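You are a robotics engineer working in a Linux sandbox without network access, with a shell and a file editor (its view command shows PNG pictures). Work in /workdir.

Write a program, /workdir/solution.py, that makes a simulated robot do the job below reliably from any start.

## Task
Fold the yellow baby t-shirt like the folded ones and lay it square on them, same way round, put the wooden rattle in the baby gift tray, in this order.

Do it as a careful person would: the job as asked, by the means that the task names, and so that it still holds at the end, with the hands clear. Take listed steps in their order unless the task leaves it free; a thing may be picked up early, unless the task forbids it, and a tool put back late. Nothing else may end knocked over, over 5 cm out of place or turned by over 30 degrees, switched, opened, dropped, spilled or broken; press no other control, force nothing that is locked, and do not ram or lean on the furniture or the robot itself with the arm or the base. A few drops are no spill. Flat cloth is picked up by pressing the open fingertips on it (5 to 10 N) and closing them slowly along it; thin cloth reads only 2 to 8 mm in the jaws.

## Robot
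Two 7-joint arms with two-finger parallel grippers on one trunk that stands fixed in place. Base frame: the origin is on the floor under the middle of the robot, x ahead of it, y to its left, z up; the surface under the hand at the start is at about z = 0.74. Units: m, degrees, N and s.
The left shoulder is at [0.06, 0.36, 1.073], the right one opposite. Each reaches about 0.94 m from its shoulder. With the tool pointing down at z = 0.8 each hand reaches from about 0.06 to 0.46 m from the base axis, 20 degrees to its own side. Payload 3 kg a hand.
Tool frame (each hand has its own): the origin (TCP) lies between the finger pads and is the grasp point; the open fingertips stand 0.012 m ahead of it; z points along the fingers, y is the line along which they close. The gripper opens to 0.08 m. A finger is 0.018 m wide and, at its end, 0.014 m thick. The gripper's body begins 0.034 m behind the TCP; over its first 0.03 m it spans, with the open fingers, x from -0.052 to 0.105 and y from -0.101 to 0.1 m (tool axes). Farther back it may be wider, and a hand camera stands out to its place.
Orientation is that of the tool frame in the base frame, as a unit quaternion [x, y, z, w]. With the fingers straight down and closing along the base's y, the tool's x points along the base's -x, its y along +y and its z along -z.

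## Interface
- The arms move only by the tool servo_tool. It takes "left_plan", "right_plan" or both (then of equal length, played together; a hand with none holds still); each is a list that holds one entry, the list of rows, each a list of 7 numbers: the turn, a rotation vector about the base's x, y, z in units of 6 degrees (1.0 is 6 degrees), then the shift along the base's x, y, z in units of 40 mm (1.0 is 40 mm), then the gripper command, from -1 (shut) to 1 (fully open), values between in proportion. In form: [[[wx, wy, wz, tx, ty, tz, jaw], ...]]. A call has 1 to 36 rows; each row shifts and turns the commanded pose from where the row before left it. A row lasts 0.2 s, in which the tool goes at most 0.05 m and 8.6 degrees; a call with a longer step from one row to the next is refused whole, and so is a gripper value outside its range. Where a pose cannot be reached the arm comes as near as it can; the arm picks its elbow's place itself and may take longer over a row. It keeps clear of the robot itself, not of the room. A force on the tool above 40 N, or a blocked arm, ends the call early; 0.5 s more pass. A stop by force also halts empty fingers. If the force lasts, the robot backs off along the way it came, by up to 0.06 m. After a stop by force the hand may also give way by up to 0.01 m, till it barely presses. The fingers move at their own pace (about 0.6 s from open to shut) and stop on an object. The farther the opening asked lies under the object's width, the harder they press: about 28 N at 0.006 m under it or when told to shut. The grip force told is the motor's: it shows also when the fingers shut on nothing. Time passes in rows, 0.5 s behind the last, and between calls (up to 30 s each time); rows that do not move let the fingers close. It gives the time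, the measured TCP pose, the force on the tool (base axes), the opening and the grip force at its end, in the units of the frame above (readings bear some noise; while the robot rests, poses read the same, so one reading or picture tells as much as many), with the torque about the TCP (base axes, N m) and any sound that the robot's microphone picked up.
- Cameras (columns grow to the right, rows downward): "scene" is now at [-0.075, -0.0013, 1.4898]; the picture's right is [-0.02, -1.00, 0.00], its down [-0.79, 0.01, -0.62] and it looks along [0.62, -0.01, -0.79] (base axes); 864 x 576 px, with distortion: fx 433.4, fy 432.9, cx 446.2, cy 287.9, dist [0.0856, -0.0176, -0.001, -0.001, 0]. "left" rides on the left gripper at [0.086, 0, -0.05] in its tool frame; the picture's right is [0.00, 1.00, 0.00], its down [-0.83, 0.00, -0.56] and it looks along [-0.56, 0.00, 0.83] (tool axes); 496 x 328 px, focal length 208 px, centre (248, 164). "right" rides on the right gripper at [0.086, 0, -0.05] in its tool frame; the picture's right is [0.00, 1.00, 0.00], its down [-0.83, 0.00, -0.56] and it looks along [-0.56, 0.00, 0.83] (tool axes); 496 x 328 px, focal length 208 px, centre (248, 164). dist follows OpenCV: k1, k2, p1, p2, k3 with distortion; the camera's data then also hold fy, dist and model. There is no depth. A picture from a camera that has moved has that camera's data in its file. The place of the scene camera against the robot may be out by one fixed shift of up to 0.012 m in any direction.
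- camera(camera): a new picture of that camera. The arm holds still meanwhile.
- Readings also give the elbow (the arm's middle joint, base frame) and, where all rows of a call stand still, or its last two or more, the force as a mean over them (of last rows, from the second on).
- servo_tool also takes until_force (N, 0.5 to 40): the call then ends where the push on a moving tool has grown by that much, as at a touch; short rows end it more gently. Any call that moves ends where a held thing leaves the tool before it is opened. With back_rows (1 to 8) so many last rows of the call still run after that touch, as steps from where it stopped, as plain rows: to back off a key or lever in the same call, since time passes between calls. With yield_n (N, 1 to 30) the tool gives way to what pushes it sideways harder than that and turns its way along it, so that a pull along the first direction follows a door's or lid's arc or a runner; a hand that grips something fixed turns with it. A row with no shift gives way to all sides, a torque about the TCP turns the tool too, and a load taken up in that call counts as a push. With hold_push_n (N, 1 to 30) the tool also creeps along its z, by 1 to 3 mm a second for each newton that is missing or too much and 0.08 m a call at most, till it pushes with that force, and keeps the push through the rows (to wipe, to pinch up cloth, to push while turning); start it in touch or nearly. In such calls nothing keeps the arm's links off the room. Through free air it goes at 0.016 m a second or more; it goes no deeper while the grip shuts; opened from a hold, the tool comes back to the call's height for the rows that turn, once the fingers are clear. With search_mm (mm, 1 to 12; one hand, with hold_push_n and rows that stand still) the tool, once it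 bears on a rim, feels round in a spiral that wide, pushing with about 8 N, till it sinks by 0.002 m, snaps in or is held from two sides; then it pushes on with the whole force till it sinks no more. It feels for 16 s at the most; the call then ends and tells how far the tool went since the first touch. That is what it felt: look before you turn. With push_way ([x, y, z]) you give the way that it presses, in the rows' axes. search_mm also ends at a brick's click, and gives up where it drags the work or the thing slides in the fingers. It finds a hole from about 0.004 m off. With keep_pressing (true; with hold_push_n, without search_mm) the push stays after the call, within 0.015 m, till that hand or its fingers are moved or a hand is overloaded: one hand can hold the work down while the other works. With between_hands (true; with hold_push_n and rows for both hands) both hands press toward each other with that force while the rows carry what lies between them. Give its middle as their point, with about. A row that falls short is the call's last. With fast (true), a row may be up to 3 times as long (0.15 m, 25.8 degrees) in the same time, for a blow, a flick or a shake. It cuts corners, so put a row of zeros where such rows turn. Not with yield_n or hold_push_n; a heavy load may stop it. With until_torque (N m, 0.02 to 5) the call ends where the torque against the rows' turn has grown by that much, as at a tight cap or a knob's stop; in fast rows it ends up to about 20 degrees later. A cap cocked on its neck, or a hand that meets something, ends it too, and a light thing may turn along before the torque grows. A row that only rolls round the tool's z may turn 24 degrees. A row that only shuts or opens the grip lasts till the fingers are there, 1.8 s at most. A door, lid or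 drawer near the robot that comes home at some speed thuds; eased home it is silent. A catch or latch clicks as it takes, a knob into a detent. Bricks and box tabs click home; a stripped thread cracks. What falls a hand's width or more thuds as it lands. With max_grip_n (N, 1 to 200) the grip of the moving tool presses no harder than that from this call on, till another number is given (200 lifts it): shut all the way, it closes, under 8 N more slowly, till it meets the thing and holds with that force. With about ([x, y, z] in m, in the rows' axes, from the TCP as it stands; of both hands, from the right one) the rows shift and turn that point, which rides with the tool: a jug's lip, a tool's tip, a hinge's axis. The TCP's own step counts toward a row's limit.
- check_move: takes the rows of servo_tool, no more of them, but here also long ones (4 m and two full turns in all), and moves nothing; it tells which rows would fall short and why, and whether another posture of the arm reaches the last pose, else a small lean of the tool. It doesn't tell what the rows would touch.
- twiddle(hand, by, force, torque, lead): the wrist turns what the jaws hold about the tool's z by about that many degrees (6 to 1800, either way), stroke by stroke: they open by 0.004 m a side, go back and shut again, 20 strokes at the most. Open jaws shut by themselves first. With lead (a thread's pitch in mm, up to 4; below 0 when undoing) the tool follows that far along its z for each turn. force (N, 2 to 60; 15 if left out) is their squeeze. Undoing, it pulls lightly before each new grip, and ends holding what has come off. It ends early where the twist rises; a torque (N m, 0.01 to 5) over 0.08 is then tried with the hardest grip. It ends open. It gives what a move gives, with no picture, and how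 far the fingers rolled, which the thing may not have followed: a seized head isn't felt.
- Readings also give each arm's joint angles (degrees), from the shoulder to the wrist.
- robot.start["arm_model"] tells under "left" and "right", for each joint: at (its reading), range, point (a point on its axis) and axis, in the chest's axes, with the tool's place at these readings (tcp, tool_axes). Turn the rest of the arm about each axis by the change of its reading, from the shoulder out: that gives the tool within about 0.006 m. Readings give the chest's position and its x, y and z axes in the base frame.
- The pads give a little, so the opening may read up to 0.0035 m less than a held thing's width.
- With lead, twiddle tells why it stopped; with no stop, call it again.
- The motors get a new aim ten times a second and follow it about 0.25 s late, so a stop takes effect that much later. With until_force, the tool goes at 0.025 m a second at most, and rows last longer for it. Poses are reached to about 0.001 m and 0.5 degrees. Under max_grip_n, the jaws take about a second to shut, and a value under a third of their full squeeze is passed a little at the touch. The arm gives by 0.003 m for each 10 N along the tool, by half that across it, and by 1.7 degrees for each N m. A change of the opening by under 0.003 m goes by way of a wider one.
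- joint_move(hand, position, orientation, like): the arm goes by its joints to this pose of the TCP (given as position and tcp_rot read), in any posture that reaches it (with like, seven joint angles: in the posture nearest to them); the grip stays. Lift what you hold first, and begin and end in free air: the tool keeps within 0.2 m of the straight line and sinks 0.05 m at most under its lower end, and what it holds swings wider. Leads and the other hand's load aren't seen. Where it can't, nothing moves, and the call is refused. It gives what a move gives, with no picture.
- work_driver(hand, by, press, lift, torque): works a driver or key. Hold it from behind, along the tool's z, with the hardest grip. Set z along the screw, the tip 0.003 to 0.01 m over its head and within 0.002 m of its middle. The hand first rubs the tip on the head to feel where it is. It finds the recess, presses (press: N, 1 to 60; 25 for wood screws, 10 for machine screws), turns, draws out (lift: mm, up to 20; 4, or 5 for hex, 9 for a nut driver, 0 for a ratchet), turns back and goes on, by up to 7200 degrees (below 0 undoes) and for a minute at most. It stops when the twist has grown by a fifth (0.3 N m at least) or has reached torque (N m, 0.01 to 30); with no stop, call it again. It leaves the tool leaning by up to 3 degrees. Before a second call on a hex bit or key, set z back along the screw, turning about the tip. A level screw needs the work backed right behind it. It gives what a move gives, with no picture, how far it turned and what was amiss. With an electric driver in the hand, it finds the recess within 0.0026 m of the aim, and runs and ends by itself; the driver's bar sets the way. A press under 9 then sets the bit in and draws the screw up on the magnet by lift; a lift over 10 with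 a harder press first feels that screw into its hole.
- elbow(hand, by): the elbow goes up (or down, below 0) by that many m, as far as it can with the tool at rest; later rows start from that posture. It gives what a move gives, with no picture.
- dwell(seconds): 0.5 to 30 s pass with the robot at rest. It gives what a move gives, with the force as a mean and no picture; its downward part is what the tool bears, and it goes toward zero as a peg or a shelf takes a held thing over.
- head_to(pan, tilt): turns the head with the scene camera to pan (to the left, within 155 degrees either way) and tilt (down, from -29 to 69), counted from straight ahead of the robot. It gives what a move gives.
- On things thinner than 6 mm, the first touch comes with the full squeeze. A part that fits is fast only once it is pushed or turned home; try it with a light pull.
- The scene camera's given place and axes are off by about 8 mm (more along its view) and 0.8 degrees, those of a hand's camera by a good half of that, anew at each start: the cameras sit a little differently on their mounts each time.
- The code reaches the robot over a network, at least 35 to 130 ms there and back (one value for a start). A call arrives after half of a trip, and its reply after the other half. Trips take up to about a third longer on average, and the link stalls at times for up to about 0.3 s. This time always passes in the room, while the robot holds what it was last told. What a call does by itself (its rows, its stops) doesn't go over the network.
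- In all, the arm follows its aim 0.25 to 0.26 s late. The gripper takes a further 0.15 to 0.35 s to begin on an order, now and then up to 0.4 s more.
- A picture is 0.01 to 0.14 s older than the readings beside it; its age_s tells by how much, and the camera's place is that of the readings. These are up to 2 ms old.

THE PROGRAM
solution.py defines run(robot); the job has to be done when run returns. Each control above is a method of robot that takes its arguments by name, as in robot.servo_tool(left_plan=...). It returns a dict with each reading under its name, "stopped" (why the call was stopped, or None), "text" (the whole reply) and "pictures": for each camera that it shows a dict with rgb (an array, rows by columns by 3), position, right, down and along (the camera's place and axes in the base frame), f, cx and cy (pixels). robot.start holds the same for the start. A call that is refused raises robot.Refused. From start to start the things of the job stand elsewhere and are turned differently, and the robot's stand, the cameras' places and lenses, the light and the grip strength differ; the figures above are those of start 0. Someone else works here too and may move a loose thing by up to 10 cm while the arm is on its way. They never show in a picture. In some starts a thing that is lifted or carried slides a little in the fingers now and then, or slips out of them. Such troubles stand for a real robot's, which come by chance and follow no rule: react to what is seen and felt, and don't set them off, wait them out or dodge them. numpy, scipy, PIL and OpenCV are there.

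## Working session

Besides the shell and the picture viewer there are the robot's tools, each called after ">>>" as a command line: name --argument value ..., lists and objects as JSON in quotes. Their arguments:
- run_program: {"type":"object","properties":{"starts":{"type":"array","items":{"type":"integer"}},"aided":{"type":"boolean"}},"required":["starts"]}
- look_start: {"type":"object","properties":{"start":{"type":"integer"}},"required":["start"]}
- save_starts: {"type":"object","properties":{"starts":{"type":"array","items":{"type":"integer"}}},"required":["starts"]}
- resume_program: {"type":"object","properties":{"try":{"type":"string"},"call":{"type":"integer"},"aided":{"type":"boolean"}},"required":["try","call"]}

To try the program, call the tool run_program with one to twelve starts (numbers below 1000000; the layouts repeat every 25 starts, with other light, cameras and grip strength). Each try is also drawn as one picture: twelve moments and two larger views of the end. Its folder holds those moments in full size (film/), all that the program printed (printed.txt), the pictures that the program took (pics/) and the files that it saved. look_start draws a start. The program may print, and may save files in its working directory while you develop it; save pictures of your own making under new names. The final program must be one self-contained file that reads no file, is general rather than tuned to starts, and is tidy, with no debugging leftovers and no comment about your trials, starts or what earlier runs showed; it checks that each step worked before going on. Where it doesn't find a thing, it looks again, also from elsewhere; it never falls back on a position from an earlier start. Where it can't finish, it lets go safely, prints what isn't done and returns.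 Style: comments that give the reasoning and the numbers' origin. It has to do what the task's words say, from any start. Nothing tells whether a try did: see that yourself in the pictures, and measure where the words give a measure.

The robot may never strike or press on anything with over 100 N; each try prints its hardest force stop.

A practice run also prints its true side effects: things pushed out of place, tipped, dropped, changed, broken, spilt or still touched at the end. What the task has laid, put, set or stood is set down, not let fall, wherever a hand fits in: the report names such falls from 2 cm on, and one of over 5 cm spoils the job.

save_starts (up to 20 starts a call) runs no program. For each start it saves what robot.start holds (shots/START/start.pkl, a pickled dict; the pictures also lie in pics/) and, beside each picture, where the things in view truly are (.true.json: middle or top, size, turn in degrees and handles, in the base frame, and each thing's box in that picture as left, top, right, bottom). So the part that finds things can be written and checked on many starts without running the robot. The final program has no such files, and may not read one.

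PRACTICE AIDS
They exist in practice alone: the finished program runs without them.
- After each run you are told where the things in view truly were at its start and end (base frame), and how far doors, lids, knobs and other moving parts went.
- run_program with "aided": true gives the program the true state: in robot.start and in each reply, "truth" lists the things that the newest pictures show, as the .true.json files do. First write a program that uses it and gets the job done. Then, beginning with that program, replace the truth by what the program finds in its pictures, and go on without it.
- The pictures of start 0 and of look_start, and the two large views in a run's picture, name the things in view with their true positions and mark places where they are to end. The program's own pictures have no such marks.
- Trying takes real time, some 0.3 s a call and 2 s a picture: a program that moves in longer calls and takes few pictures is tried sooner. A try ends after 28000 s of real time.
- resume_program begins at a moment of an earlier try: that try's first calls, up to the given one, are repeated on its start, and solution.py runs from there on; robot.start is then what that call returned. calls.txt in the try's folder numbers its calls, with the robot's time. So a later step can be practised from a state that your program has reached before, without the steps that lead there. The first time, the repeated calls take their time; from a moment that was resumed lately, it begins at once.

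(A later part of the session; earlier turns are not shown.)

```bash
cd /workdir && cat src/d_job.py
```

```text
# ------------------------------------------------------------------------------- the job

class Job:
    def __init__(self, robot):
        self.arms = Arms(robot)
        self.mounts = {camera: np.zeros(6) for camera in HANDS + ("scene",)}
        self.stack = self.tray = self.bench = self.spread_bench = None

    # ---- Looking.

    def picture(self, camera):
        return Picture(self.arms.call("camera", camera=camera)["pictures"][camera], self.mounts[camera])

    def overview(self, height):
        """The whole table from the scene camera, with the hands out of the way."""
        self.arms.park()
        return Map(self.picture("scene"), height, (0.56, 0.0), (0.44, 0.7), 0.002)

    @staticmethod
    def camera_over(place, height, rotation):
        return Goal(np.append(place[:2], TABLE + height) - rotation.apply(CAMERA_AT), rotation, OPEN)

    def from_above(self, hand, place, height, ahead=0.0):
        """A hand's view from 0.4 m over a place, which takes in the whole shirt. The camera
        looks straight down where the arm's reach allows, else forward from nearer by."""
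        self.arms.park(OTHER[hand])
        for slant in range(0, 41, 5):
            spot = np.add(place, (ahead - 0.4 * np.tan(np.radians(slant / 2)), 0))
            goal = self.camera_over(spot, 0.4, pointing(0, slant - CAMERA_TILT))
            if overreach(hand, goal.position, goal.rotation) < 0:
                break
        self.arms.lift([hand], 0.12)
        self.arms.move({hand: goal}, {hand: Goal()})    # the row at rest outlasts the picture's age
        picture = self.picture(hand)
        self.arms.straighten(hand)
        return Map(picture, height, place, 0.3)

    def search(self, find, height):
        """Applies find to the overview and, as long as it fails, to the hands' views all over the table."""
        with suppress(Trouble):
            return find(self.overview(height))
        for place in [(x, y) for y in (0.05, 0.35, -0.25) for x in (0.45, 0.72)]:
            with suppress(Trouble):
                return find(self.from_above(nearest_hand(place), place, height))
        return find(self.overview(height))

    def see_cloth(self, place=None, height=0.008):
        """The shirt, seen from straight over its middle; place is where it is expected."""
        for _ in range(4):
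            if place is None:
                place = self.search(Cloth, height).middle
            plan = self.from_above("right", place, height, 0.035)   # from there the fingers hide none of it
            expected, place = place, None
            with suppress(Trouble):
                cloth = Cloth(plan)
                place = cloth.middle
                if np.linalg.norm(place - expected) < 0.05:
                    return cloth
        raise Trouble("the yellow shirt cannot be seen whole")

    def see_shirt(self, frame, shape):
        """The shirt and the frame in which it comes nearest to the shape."""
        cloth = self.see_cloth(frame.world((shape.min(0) + shape.max(0)) / 2), 0.015 if shape is PACKET else 0.008)
        return cloth, cloth.fit(shape, frame)

    def see_stack(self):
        rough = self.search(find_stack, STACK_HEIGHT)
        plan = self.from_above("left", rough.origin, STACK_HEIGHT - 0.005)      # its edges are rounded
        self.stack = find_stack(plan)
        self.tray = find_tray(Map(plan.picture, TRAY_HEIGHT, self.stack.origin, 0.3), self.stack)

    def survey(self):
        """Calibrates the cameras, and finds the tray and the room to work in."""
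        pictures = {hand: [] for hand in HANDS}
        self.arms.lift(HANDS, 0.25)
        for yaw, slant in ((0, 0), (60, 0), (-60, 0), (0, 30)):
            self.arms.move({hand: self.camera_over((0.45, 0.28 * SIDE[hand]), 0.4, pointing(yaw, slant - CAMERA_TILT))
                            for hand in HANDS}, {"left": Goal()})
            for hand in HANDS:
                pictures[hand].append(self.picture(hand).data)
        self.mounts = {hand: fit_mount(pictures[hand]) for hand in HANDS} | {"scene": np.zeros(6)}
        self.arms.call("head_to", pan=-3, tilt=52)      # towards the middle of the table
        self.see_stack()
        with suppress(Trouble):
            # Turn the scene camera's view so that it shows the stack where the hand's camera does.
            plan = self.overview(STACK_HEIGHT)
            seen, true = (unit(frame.at(0, 0, STACK_HEIGHT) - plan.picture.position) for frame in (find_stack(plan), self.stack))
            self.mounts["scene"][:3] = np.cross(seen, true) @ plan.picture.axes
        plan = self.overview(0)
        self.bench, self.spread_bench = choose_bench(plan, Cloth(plan), self.tray)

    def over_tray(self, points, margin):
        return np.all(np.abs(self.tray.local(points)) < (TRAY_LENGTH / 2 + margin, TRAY_WIDTH / 2 + margin), axis=-1)

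    # ---- Holding cloth.

    def pinch(self, cloth, spots, height=0.023, opening=0.04, bite=0.0, doubt=0.0):
        """Pinches the cloth at a (frame, rotation) for each hand; the frame's u points into the cloth.
        Bare table stops the TCP 0.012 over it, so the way down from height is gone by force. The cloth
        may lie higher by as much as doubt."""
        def over(level, step=0.04):
            # Tilted a little, the outer finger stands on the table and the cloth cannot slide under it.
            return {hand: Goal(spot.at(0, 0, level), tilted(rotation, spot.axes[0], 3), opening, step)
                    for hand, (spot, rotation) in spots.items()}

        if len(spots) == 1:
            self.arms.park("left")
        else:
            # The hands turn while they are still well apart. Each forearm bulges 0.135 inward at the
            # wrist, so for work close together the elbows go out, which turns the bulges to the back.
            self.arms.move({hand: goal._replace(position=goal.position + (-0.03, 0.12 * SIDE[hand], 0))
                            for hand, goal in over(height + 0.16).items()})
            if np.linalg.norm(spots["left"][0].origin - spots["right"][0].origin) < 0.155:
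                self.arms.swing_elbow("left", 35)
                self.arms.swing_elbow("right", 20)
        self.arms.move(over(height + 0.1 + doubt / 2))
        if not cloth.still_lies(self.picture("right"), spots["right"][0].origin):
            raise Trouble("the shirt has been moved")
        for _ in range(3):
            self.arms.move(over(height + doubt + 0.03), over(height + doubt + 0.012, 0.015))
            self.arms.move(over(height, 0.015), until_force=10)
            # A hard squeeze makes thin cloth cling to the pads; a gentle one stalls on thick folds.
            still = {hand: Goal(rows=2) for hand in spots}
            self.arms.move(still, {hand: Goal(opening=SHUT) for hand in spots}, still, hold_push_n=8, max_grip_n=7)
            if any(self.arms.width(hand) > 0.007 for hand in spots):
                self.arms.move(still, still, max_grip_n=14)
            if any(self.arms.width(hand) > 0.013 for hand in spots):      # the whole packet reads under 0.01
                raise Trouble("the fingers have caught more than the cloth")
            # A hand that has missed takes a deeper bite.
            spots = {hand: (spot.shifted(0.005), rotation) for hand, (spot, rotation) in spots.items()
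                     if not self.arms.holds(hand) or self.arms.width(hand) < bite}
            if not spots:
                return
            opening, bite = opening + 0.004, 0.0
            with suppress(Trouble):     # what it barely holds may slide out before it opens
                self.arms.move({hand: Goal(self.arms.position(hand) + (0, 0, 0.008)) for hand in spots})
            self.arms.move({hand: Goal(opening=0.014, rows=3) for hand in spots})
            self.arms.lift(spots, height + doubt + 0.04)
        raise Trouble("the fingers have not caught the cloth")

    @staticmethod
    def pair(frame, half, u, height, tilt=0.0, step=0.025):
        """Both hands side by side, closing along u and tilted towards it. Back to back, with their
        cameras outward and leaning apart, they come near enough to each other for the folded shirt."""
        way = 1 if abs(wrap(frame.angle)) < 90 else -1
        apart = np.degrees(np.arcsin((0.136 - half) / WRIST_BACK))      # the wrists need 0.272 between them
        # Where there is room, the arm that reaches across leans more; at 25 degrees a camera meets the table.
        across = np.clip(40 * frame.origin[1], -5, 5) * (apart < 15)
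        return {hand: Goal(frame.at(u, way * side * half, height),
                           tilted(pointing(wrap(frame.angle, 0, 180) - 90 * side, np.clip(apart - side * across, 0, 22)),
                                  frame.axes[0], tilt), step=step) for hand, side in SIDE.items()}

    def sweep(self, frame, half, *stations, step=0.025):
        """Takes the pair of hands through stations of (u, height) or (u, height, tilt)."""
        self.arms.move(*(self.pair(frame, half, *station, step=step) for station in stations))

    def release(self, opening):
        self.arms.move({hand: Goal(opening=opening, rows=2) for hand in HANDS})

    def pinch_end(self, cloth, frame, u, height=0.023, opening=0.04, bite=0.0):
        """Pinches both corners of the end that lies about at u, with the outer fingers 0.007 beyond
        it. Gives the frame of that end and half the distance between the hands."""
        inside = frame.shifted(u - 0.025)
        left, right = (cloth.edge(inside.shifted(0, 0, turn)) for turn in (90, -90))
        # The grippers' bodies reach 0.052 towards each other.
        inside, half = inside.shifted(-0.01, (left - right) / 2), max((left + right) / 2 - 0.014, 0.058)
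        goals = self.pair(inside, half, 0, 0)
        lanes = {hand: Frame(goal.position, frame.angle) for hand, goal in goals.items()}
        ends = {hand: cloth.edge(Frame(0.85 * lane.origin + 0.15 * inside.origin, frame.angle), 0.012)
                for hand, lane in lanes.items()}
        end = np.mean(list(ends.values()))
        # As nearly abreast as the bites allow, since bringing them abreast later skews the cloth.
        self.pinch(cloth, {hand: (lane.shifted(np.clip(end, ends[hand] - 0.003, ends[hand] + 0.003) + 0.007 - opening / 2, 0, 180),
                                  goals[hand].rotation) for hand, lane in lanes.items()}, height, opening, bite)
        return inside.shifted(end), half

    # ---- Laying the shirt out.

    def shake_out(self, cloth):
        """Lifts the shirt by its leftmost corner, shakes it and draws it out to the right, which also
        makes its sides change places."""
        spots = [tip.shifted(0.017) for _, tip, bend in sharp_corners(cloth) if bend > 35]
        spots = [spot for spot in spots if can_pinch("right", spot.origin) and not self.over_tray(spot.origin, 0.04)]
        if not spots:
            # Near the tray's rim the fingers might take that along, so cloth on the tray is taken well inside.
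            inner = cloth.plan.points[cloth.plan.morph(cloth.mask, cv2.MORPH_ERODE, 0.04)]
            spots = [Frame(point, -90) for point in inner[self.over_tray(inner, -0.06)][::50] if can_pinch("right", point)]
        if not spots:
            raise Trouble("the shirt lies out of reach")
        spot = max(spots, key=lambda spot: spot.origin[1])
        self.pinch(cloth, {"right": (spot, pointing(wrap(spot.angle + 90, 30, 180)))},
                   doubt=0.07 * self.over_tray(spot.origin, 0.1))

        def over(v, height, step=0.04):
            return {"right": Goal(self.bench.at(0.17, v, height), pointing(self.bench.angle), step=step)}

        # It hangs 0.42 long at most.
        self.arms.move({"right": Goal(spot.at(0.05, 0, 0.4), step=0.03)}, over(0.05, 0.5))
        self.arms.move(*[over(0.05, 0.45, 0.05), over(0.05, 0.5, 0.05)] * 4)
        self.arms.move(over(0.17, 0.4), over(0.12, 0.3), over(-0.16, 0.06), over(-0.19, 0.03, 0.02))
        self.arms.move({"right": Goal(opening=0.04, rows=2)}, over(-0.19, 0.16))

    def spread(self, cloth, corners):
        """Takes the heap by two corners, stretches it and draws it out on the table. Gives the
        places where the corners have been laid."""
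        spots, bench = {}, self.spread_bench
        for hand, corner in corners.items():
            corner = Frame(corner.origin, corner.angle)
            inward = np.sign(corner.local(cloth.points.mean(0)))
            # An open finger reaches 0.034 from the TCP, and has to miss the tray's rim.
            for _ in range(15):
                if self.over_tray(corner.world([0, -0.034 * inward[1]]), 0.008):
                    corner = corner.shifted(0, 0.002 * inward[1])
            spots[hand] = corner.shifted(0, 0, 90 * inward[1]), pointing(corner.angle, 8 * inward[0])
        self.pinch(cloth, spots)
        middle = (spots["left"][0].origin + spots["right"][0].origin) / 2
        half = np.linalg.norm(spots["left"][0].origin - middle)
        wider = max(min(0.11 / half, 1.15), 0.95)       # no two corners are nearer than 0.22 along the cloth

        def raised(left, right, step):
            return {hand: Goal(np.append(middle + wider * (spots[hand][0].origin - middle), TABLE + height),
                               tilted(pointing(corners[hand].angle), middle - spots[hand][0].origin, 9), step=step)
                    for hand, height in zip(HANDS, (left, right))}

        # Each corner is turned to open towards the other hand, so that the cloth is not wrung.
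        yaws = {hand: np.clip(corner.angle + wrap(bench.angle - 90 * SIDE[hand] - corner.inward), -75, 75)
                for hand, corner in corners.items()}

        def abreast(u, half, height, step=0.03):
            return {hand: Goal(bench.at(u, SIDE[hand] * half, height), pointing(yaws[hand], 0, -5 * SIDE[hand]), step=step)
                    for hand in HANDS}

        def span():
            return np.linalg.norm(self.arms.position("left") - self.arms.position("right")) / 2 - 0.008

        # Lifted slack and lopsided, whatever lies across the line between the hands slides off it.
        self.arms.move(raised(0.08, 0.11, 0.02))
        taut = self.arms.move(raised(0.23, 0.39, 0.03), until_force=4)
        self.arms.move(abreast(0.14, span() if taut else max(span(), 0.125), 0.36))
        self.arms.move(abreast(0.14, 0.21, 0.36, 0.005), until_force=3, max_grip_n=15)
        half = span()
        self.arms.move(abreast(0.03, half, 0.29), abreast(0.07, half, 0.24), abreast(0.27, half, 0.06),
                       abreast(0.3, half, 0.03, 0.02))
        self.arms.move({hand: Goal(opening=0.04, rows=2) for hand in HANDS}, abreast(0.3, half, 0.16))
        self.arms.snap()
        return {hand: bench.world([0.3, SIDE[hand] * half]) for hand in HANDS}

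    def open_up(self, cloth, last):
        """One move towards bringing the hem to light. last is what spread gave the time before."""
        twisted = last and cloth.area < 0.04      # spread by any two corners, it should cover 0.06
        if not twisted and self.over_tray(cloth.points, 0).mean() < 0.2:
            # Only what is yellow from both sides lies low; high folds shift with the view.
            plans = [self.from_above("right", cloth.middle, 0.006, ahead) for ahead in (0.04, -0.08)]
            low = Cloth(plans[0], plans[0].largest(plans[0].yellow() & (plans[1].yellow() | plans[1].hidden())))
            for corners in far_corners(low):
                # The same two corners again would only give the same result.
                if not last or any(np.linalg.norm(corners[hand].origin - last[hand]) > 0.09 for hand in HANDS):
                    return self.spread(low, corners)
        return self.shake_out(cloth)

    def turn_over(self, cloth, frame):
        """Hangs the shirt up by its hem's corners and draws it onto the bench, collar first. It
        comes to lie on its other side if the hem lay towards the robot."""
        hem, half = self.pinch_end(cloth, frame, SHIRT_LENGTH)
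        self.sweep(hem, half, (-0.026, 0.06))
        half += 0.002
        # Drawn up aslant, the sleeves droop towards the robot, so they will not end up under the shirt.
        self.sweep(self.bench, half, (0.0, 0.18), (-0.035, 0.26), (-0.035, 0.38), step=0.03)
        self.sweep(self.bench, half, (-0.025, 0.335), (0.035, 0.27), (0.25, 0.06), (0.312, 0.024), step=0.03)
        self.release(0.02)
        self.sweep(self.bench, half, (0.355, 0.021), step=0.012)       # this unrolls the pinched edge
        self.sweep(self.bench, half, (0.34, 0.16), step=0.04)
        return self.see_shirt(self.bench, OPEN_SHAPE)

    def brush_out(self, sleeve):
        """Pushes a sleeve open that lies folded on top. The fingertips pass just over the body's two
        layers, and rise at the cuff so as not to drag the shirt along."""
        hand = nearest_hand(sleeve.origin)
        self.arms.park(OTHER[hand])
        self.arms.move({hand: Goal(sleeve.at(-0.11, 0, 0.12), pointing(wrap(sleeve.angle, 0, 180)), 0.012)}, max_grip_n=200)
        self.arms.move({hand: Goal(sleeve.at(-0.11, 0, 0.03))})
        self.arms.move(*({hand: Goal(sleeve.at(u, 0, height), step=0.012)}
                         for u, height in ((-0.105, 0.021), (-0.05, 0.019), (-0.015, 0.027), (0.015, 0.027))),
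                       {hand: Goal(sleeve.at(0.015, 0, 0.12))})

    def lay_out(self):
        """Brings the shirt, however it lies, to lie open and face down on the bench."""
        cloth, last, layings = self.see_cloth(), None, 0
        for _ in range(14):
            frame, turn = find_hem(cloth), 90
            if frame and layings < 3 and all(map(can_pinch, HANDS, sorted(frame.world(HEM), key=lambda corner: -corner[1]))):
                # Face up, the hem has to lie towards the robot, face down away from it. While a fold may
                # hide the print, either will do.
                face_up = cloth.flower() is not None
                sure = face_up or cloth.matches(OPEN_SHAPE, frame)
                turn = abs(wrap(self.bench.angle + 180 * face_up - frame.angle, 0, 360 if sure else 180))
            if turn > 35:
                last, layings = self.shake_out(cloth) if turn > 130 else self.open_up(cloth, last), 0
                cloth = self.see_cloth(self.spread_bench.world([0.2, 0]))
                continue
            cloth, frame = self.turn_over(cloth, frame)
            layings += 1
            if cloth.flower() is not None or not cloth.matches(OPEN_SHAPE, frame):
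                continue
            for side in SIDE.values():
                sleeve, is_open = find_sleeve(cloth, frame, side)
                # Where the shoulder itself is pleated, the fingers would catch on its six layers.
                if not is_open and cloth.covers(frame.world(SHOULDER_SEAM * (1, side))) > 0.95:
                    self.brush_out(sleeve)
                    cloth, frame = self.see_shirt(frame, OPEN_SHAPE)
            # A cuff that is still turned over after three layings does little harm inside the packet.
            neat = layings == 3 or all(find_sleeve(cloth, frame, side)[1] for side in SIDE.values())
            if neat and cloth.matches(OPEN_SHAPE, frame):
                return cloth, frame
        raise Trouble("the shirt does not come to lie open")

    # ---- Folding.

    def turn_in(self, cloth, frame, side, spot, held, slant, top, low):
        """Pinches the edge at a spot and carries it, over the height top, to its mirror image in the side's
        fold line. held is where the cloth leaves the fingers and slant the edge's, both in the open shirt."""
        start, end = frame.local(spot.origin), np.array([held[0], side * (2 * FOLD_AT - 0.003) - held[1]])
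        first, last = wrap(spot.angle + 90, frame.angle, 180), frame.angle + side * slant
        self.pinch(cloth, {"right": (spot, pointing(first))})

        def way(share, height, step=0.02):
            return {"right": Goal(frame.at(*(start + share * (end - start)), height),
                                  pointing(first + share * (last - first), 0, 8 * side * share), step=step)}

        self.arms.move(way(0.06, 0.04), way(0.28, top - 0.003), way(0.55, top), way(0.9, low + 0.022), way(1, low + 0.014))
        # Sliding off unrolls the pinched edge; fingers that pressed meanwhile would drag the whole shirt.
        touched = self.arms.move(way(1, low, 0.004), until_force=1.2)
        height = self.arms.position("right")[2] - TABLE + (0.006 if touched else 0.002)
        beyond = end - (0, side * 0.03)
        self.arms.move({"right": Goal(frame.at(*end, height), opening=self.arms.width("right") + 0.01, rows=3)},
                       {"right": Goal(frame.at(*beyond, height + 0.002), step=0.012)}, {"right": Goal(frame.at(*beyond, 0.14))})

    def fold_side(self, side, cloth, frame):
        """Turns a side in by its cuff, and then its hem's corner if that has not come along."""
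        shape = ONE_SIDE_IN if side < 0 else STRIP
        sleeve = find_sleeve(cloth, frame, side)[0].shifted(-0.06)
        spot = sleeve.shifted(cloth.edge(sleeve) - 0.013, 0, 180)
        # Laid 0.008 nearer to the collar, the sleeve keeps the side seam taut. Lifted higher than
        # 0.8 of the flap's width, it would drag the shirt.
        held = frame.local(spot.world([0.018, 0])) - (0.008, 0)
        self.turn_in(cloth, frame, side, spot, held, -heading(np.subtract(SLEEVE_HEEL, SLEEVE_TIP)),
                     np.clip(0.8 * (side * held[1] - FOLD_AT), 0.05, 0.07), 0.026 if side < 0 else 0.031)
        cloth, frame = self.see_shirt(frame, shape)
        for _ in range(2):
            tips = [tip for _, tip, bend in sharp_corners(cloth)
                    if bend > 40 and np.all(frame.local(tip.origin) * (1, side) > (0.2, FOLD_AT + 0.025))]
            if not tips or cloth.covers(frame.world(box(0.05, 0.14, side * 0.1, side * 0.14))) > 0.3:
                break       # nothing sticks out, or the sleeve itself still does
            tip = max(tips, key=lambda tip: side * frame.local(tip.origin)[1])
            spot = tip.shifted(0.017)
            self.turn_in(cloth, frame, side, spot, (SHIRT_LENGTH - 0.028, frame.local(spot.origin)[1] + side * 0.004), 45, 0.055, 0.024)
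            cloth, frame = self.see_shirt(frame, shape)
        return cloth, frame

    def fold_up(self, cloth, frame):
        """Brings the hem to the collar, high enough to pass over the sleeves."""
        hem, half = self.pinch_end(cloth, frame, SHIRT_LENGTH)
        self.sweep(hem, half, (-0.03, 0.05))
        half += 0.002
        self.sweep(frame, half, (0.25, 0.105), (0.16, 0.11, -4), (0.06, 0.065, -8), (0.032, 0.04, -8))
        self.release(0.02)
        self.sweep(frame, half, (0.005, 0.042, -8), step=0.012)
        self.sweep(frame, 0.07, (0.007, 0.08, -8), (0.06, 0.16), step=0.04)
        return self.see_shirt(frame, PACKET)

    def carry(self, cloth, frame, level=0.0):
        """Lifts the packet by its fold, which holds all its layers, and draws it over the stack's far
        edge, which keeps them straight. The collar comes to lie at that end, and the front on top."""
        if not level:
            self.see_stack()
        fold, half = self.pinch_end(cloth, frame, PACKET_LENGTH, level + 0.027, 0.035, 0.0045)
        self.sweep(fold, half, (-0.025, level + 0.06))
        self.sweep(fold, half, (-0.11, level + 0.18), (-0.11, 0.27))
        self.sweep(self.stack, half, (0.115, 0.27), (0.115, 0.18))
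        self.sweep(self.stack, half, (0.05, 0.165), (0.0, 0.143))
        self.sweep(self.stack, half, (-0.04, 0.108), (-0.06, 0.087), (-0.066, 0.074), step=0.015)
        self.release(0.03)
        self.sweep(self.stack, half, (-0.084, 0.086), (-0.084, 0.16), step=0.015)
        cloth = Cloth(self.from_above("left", self.stack.origin, STACK_HEIGHT + 0.013))
        return cloth, cloth.fit(STACKED, self.stack)

    def checked(self, step, before, after, cloth, frame):
        """Does a step that takes the shirt from one shape to the next, again if it still has the first."""
        for _ in range(3):
            try:
                result = step(cloth, frame)
                if result[0].matches(after, result[1]):
                    return result
            except Trouble:
                self.arms.let_go()
            cloth, frame = self.see_shirt(frame, before)
            if not cloth.matches(before, frame):
                break
        raise Trouble("the shirt has come out of shape")

    def shirt(self):
        cloth, frame = self.lay_out()
        shapes = OPEN_SHAPE, ONE_SIDE_IN, STRIP, PACKET, STACKED
        steps = partial(self.fold_side, -1), partial(self.fold_side, 1), self.fold_up, self.carry
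        for step, before, after in zip(steps, shapes, shapes[1:]):
            cloth, frame = self.checked(step, before, after, cloth, frame)

        def lies_square(shift, turn):
            return np.linalg.norm(frame.origin - self.stack.origin) < shift and abs(wrap(frame.angle - self.stack.angle)) < turn

        # At 0.015 or 9 degrees a corner overhangs by less than a finger's width.
        for _ in range(2):
            if cloth.matches(STACKED, frame) and not lies_square(0.015, 9):
                cloth, frame = self.carry(cloth, frame.shifted(PACKET_LENGTH / 2, 0, 180), STACK_HEIGHT)
        around = cloth.plan.morph(cloth.mask, cv2.MORPH_DILATE, 0.12) & ~cloth.mask
        uncovered = cloth.plan.morph(cloth.plan.green() & around, cv2.MORPH_OPEN, 0.04)
        flower = cloth.flower()
        if not (cloth.matches(STACKED, frame) and lies_square(0.02, 12)) or uncovered.any():
            raise Trouble("the shirt does not lie square on the folded ones")
        if flower is None or frame.local(flower)[0] > 0:
            raise Trouble("the shirt does not lie the same way round as the folded ones")

    # ---- The rattle.

    def pick_rattle(self, rattle):
        """Takes the rattle by its handle, next to the ball, where its weight is. Gives the hand, its
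        yaw and the frame of the grip. It looks twice on the way down, as the rattle may roll or be moved."""
        hand = nearest_hand(rattle.origin)
        self.arms.park(OTHER[hand])
        yaw = -45 * SIDE[hand]      # the middle of the wrist's range
        for height in (0.16, 0.08):
            yaw = wrap(rattle.angle, yaw, 180)
            self.arms.move({hand: Goal(rattle.at(GRIP_AT, 0, height), pointing(yaw), OPEN)}, {hand: Goal()})
            rattle = find_rattle(Map(self.picture(hand), BALL_RADIUS, rattle.origin, 0.2))
        grip, yaw = rattle.shifted(GRIP_AT), wrap(rattle.angle, yaw, 180)
        if np.linalg.norm(grip.origin - self.arms.position(hand)[:2]) > 0.02:
            raise Trouble("the rattle has been moved")
        self.arms.move({hand: Goal(grip.at(0, 0, 0.045), pointing(yaw), 0.04, 0.02)})
        self.arms.move({hand: Goal(grip.at(0, 0, 0.021), pointing(yaw), step=0.005)}, until_force=4)
        self.arms.move({hand: Goal(opening=SHUT)}, {hand: Goal(rows=2)}, max_grip_n=200)
        if not HANDLE_RADIUS < self.arms.width(hand) < 3 * HANDLE_RADIUS:
            raise Trouble("the fingers have not caught the rattle's handle")
        return hand, yaw, grip

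    def rattle(self):
        hand, yaw, grip = self.pick_rattle(self.search(find_rattle, BALL_RADIUS))
        # It goes across the tray's free end, where the opening fingers just miss the rim.
        turn = wrap(self.tray.angle + 90, -90 * SIDE[hand], 180) - yaw
        free = -np.sign(self.tray.local(self.stack.origin)[0])
        spot = self.tray.world([free * (TRAY_LENGTH / 2 - 0.045), 0])

        def over(place, height, turned, step=0.03):
            return {hand: Goal(np.append(place, TABLE + height), pointing(yaw + turned * turn), step=step)}

        # It is carried low and round the stack, by the bare bench's side if the arm reaches that.
        ends = np.clip(self.stack.local([grip.origin, spot])[:, 0], -0.18, 0.18)
        way = min((self.stack.world([(u, v) for u in ends]) for v in (-0.18, 0.18)),
                  key=lambda way: (not can_pinch(hand, way[0]), np.linalg.norm(way[1] - self.bench.origin)))
        self.arms.move(over(grip.origin, 0.085, 0), over(way[0], 0.085, 0.3), over(way[1], 0.08, 1), over(spot, 0.07, 1))
        self.arms.move(over(spot, TRAY_FLOOR + 0.016, 1, 0.004), until_force=3)
        self.arms.move({hand: Goal(opening=self.arms.width(hand) + 0.014, rows=3)}, over(spot, 0.16, 1, 0.02))
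        rattle = find_rattle(self.from_above("left", self.tray.origin, TRAY_FLOOR + BALL_RADIUS))
        if not self.over_tray(rattle.world([(-BALL_RADIUS, 0), (HANDLE_END, 0)]), 0).all():
            raise Trouble("the rattle does not lie in the tray")
        self.arms.park()


def run(robot):
    job = Job(robot)
    both = "the shirt is not folded and stacked, and the rattle is not in the tray"
    for step, undone in ((job.survey, both), (job.shirt, both), (job.rattle, "the rattle is not in the tray")):
        for _ in range(TRIES):
            try:
                step()
                break
            except Trouble as trouble:
                reason = trouble
                job.arms.let_go()
        else:
            print(f"Not done: {undone} ({reason}).")
            return
```

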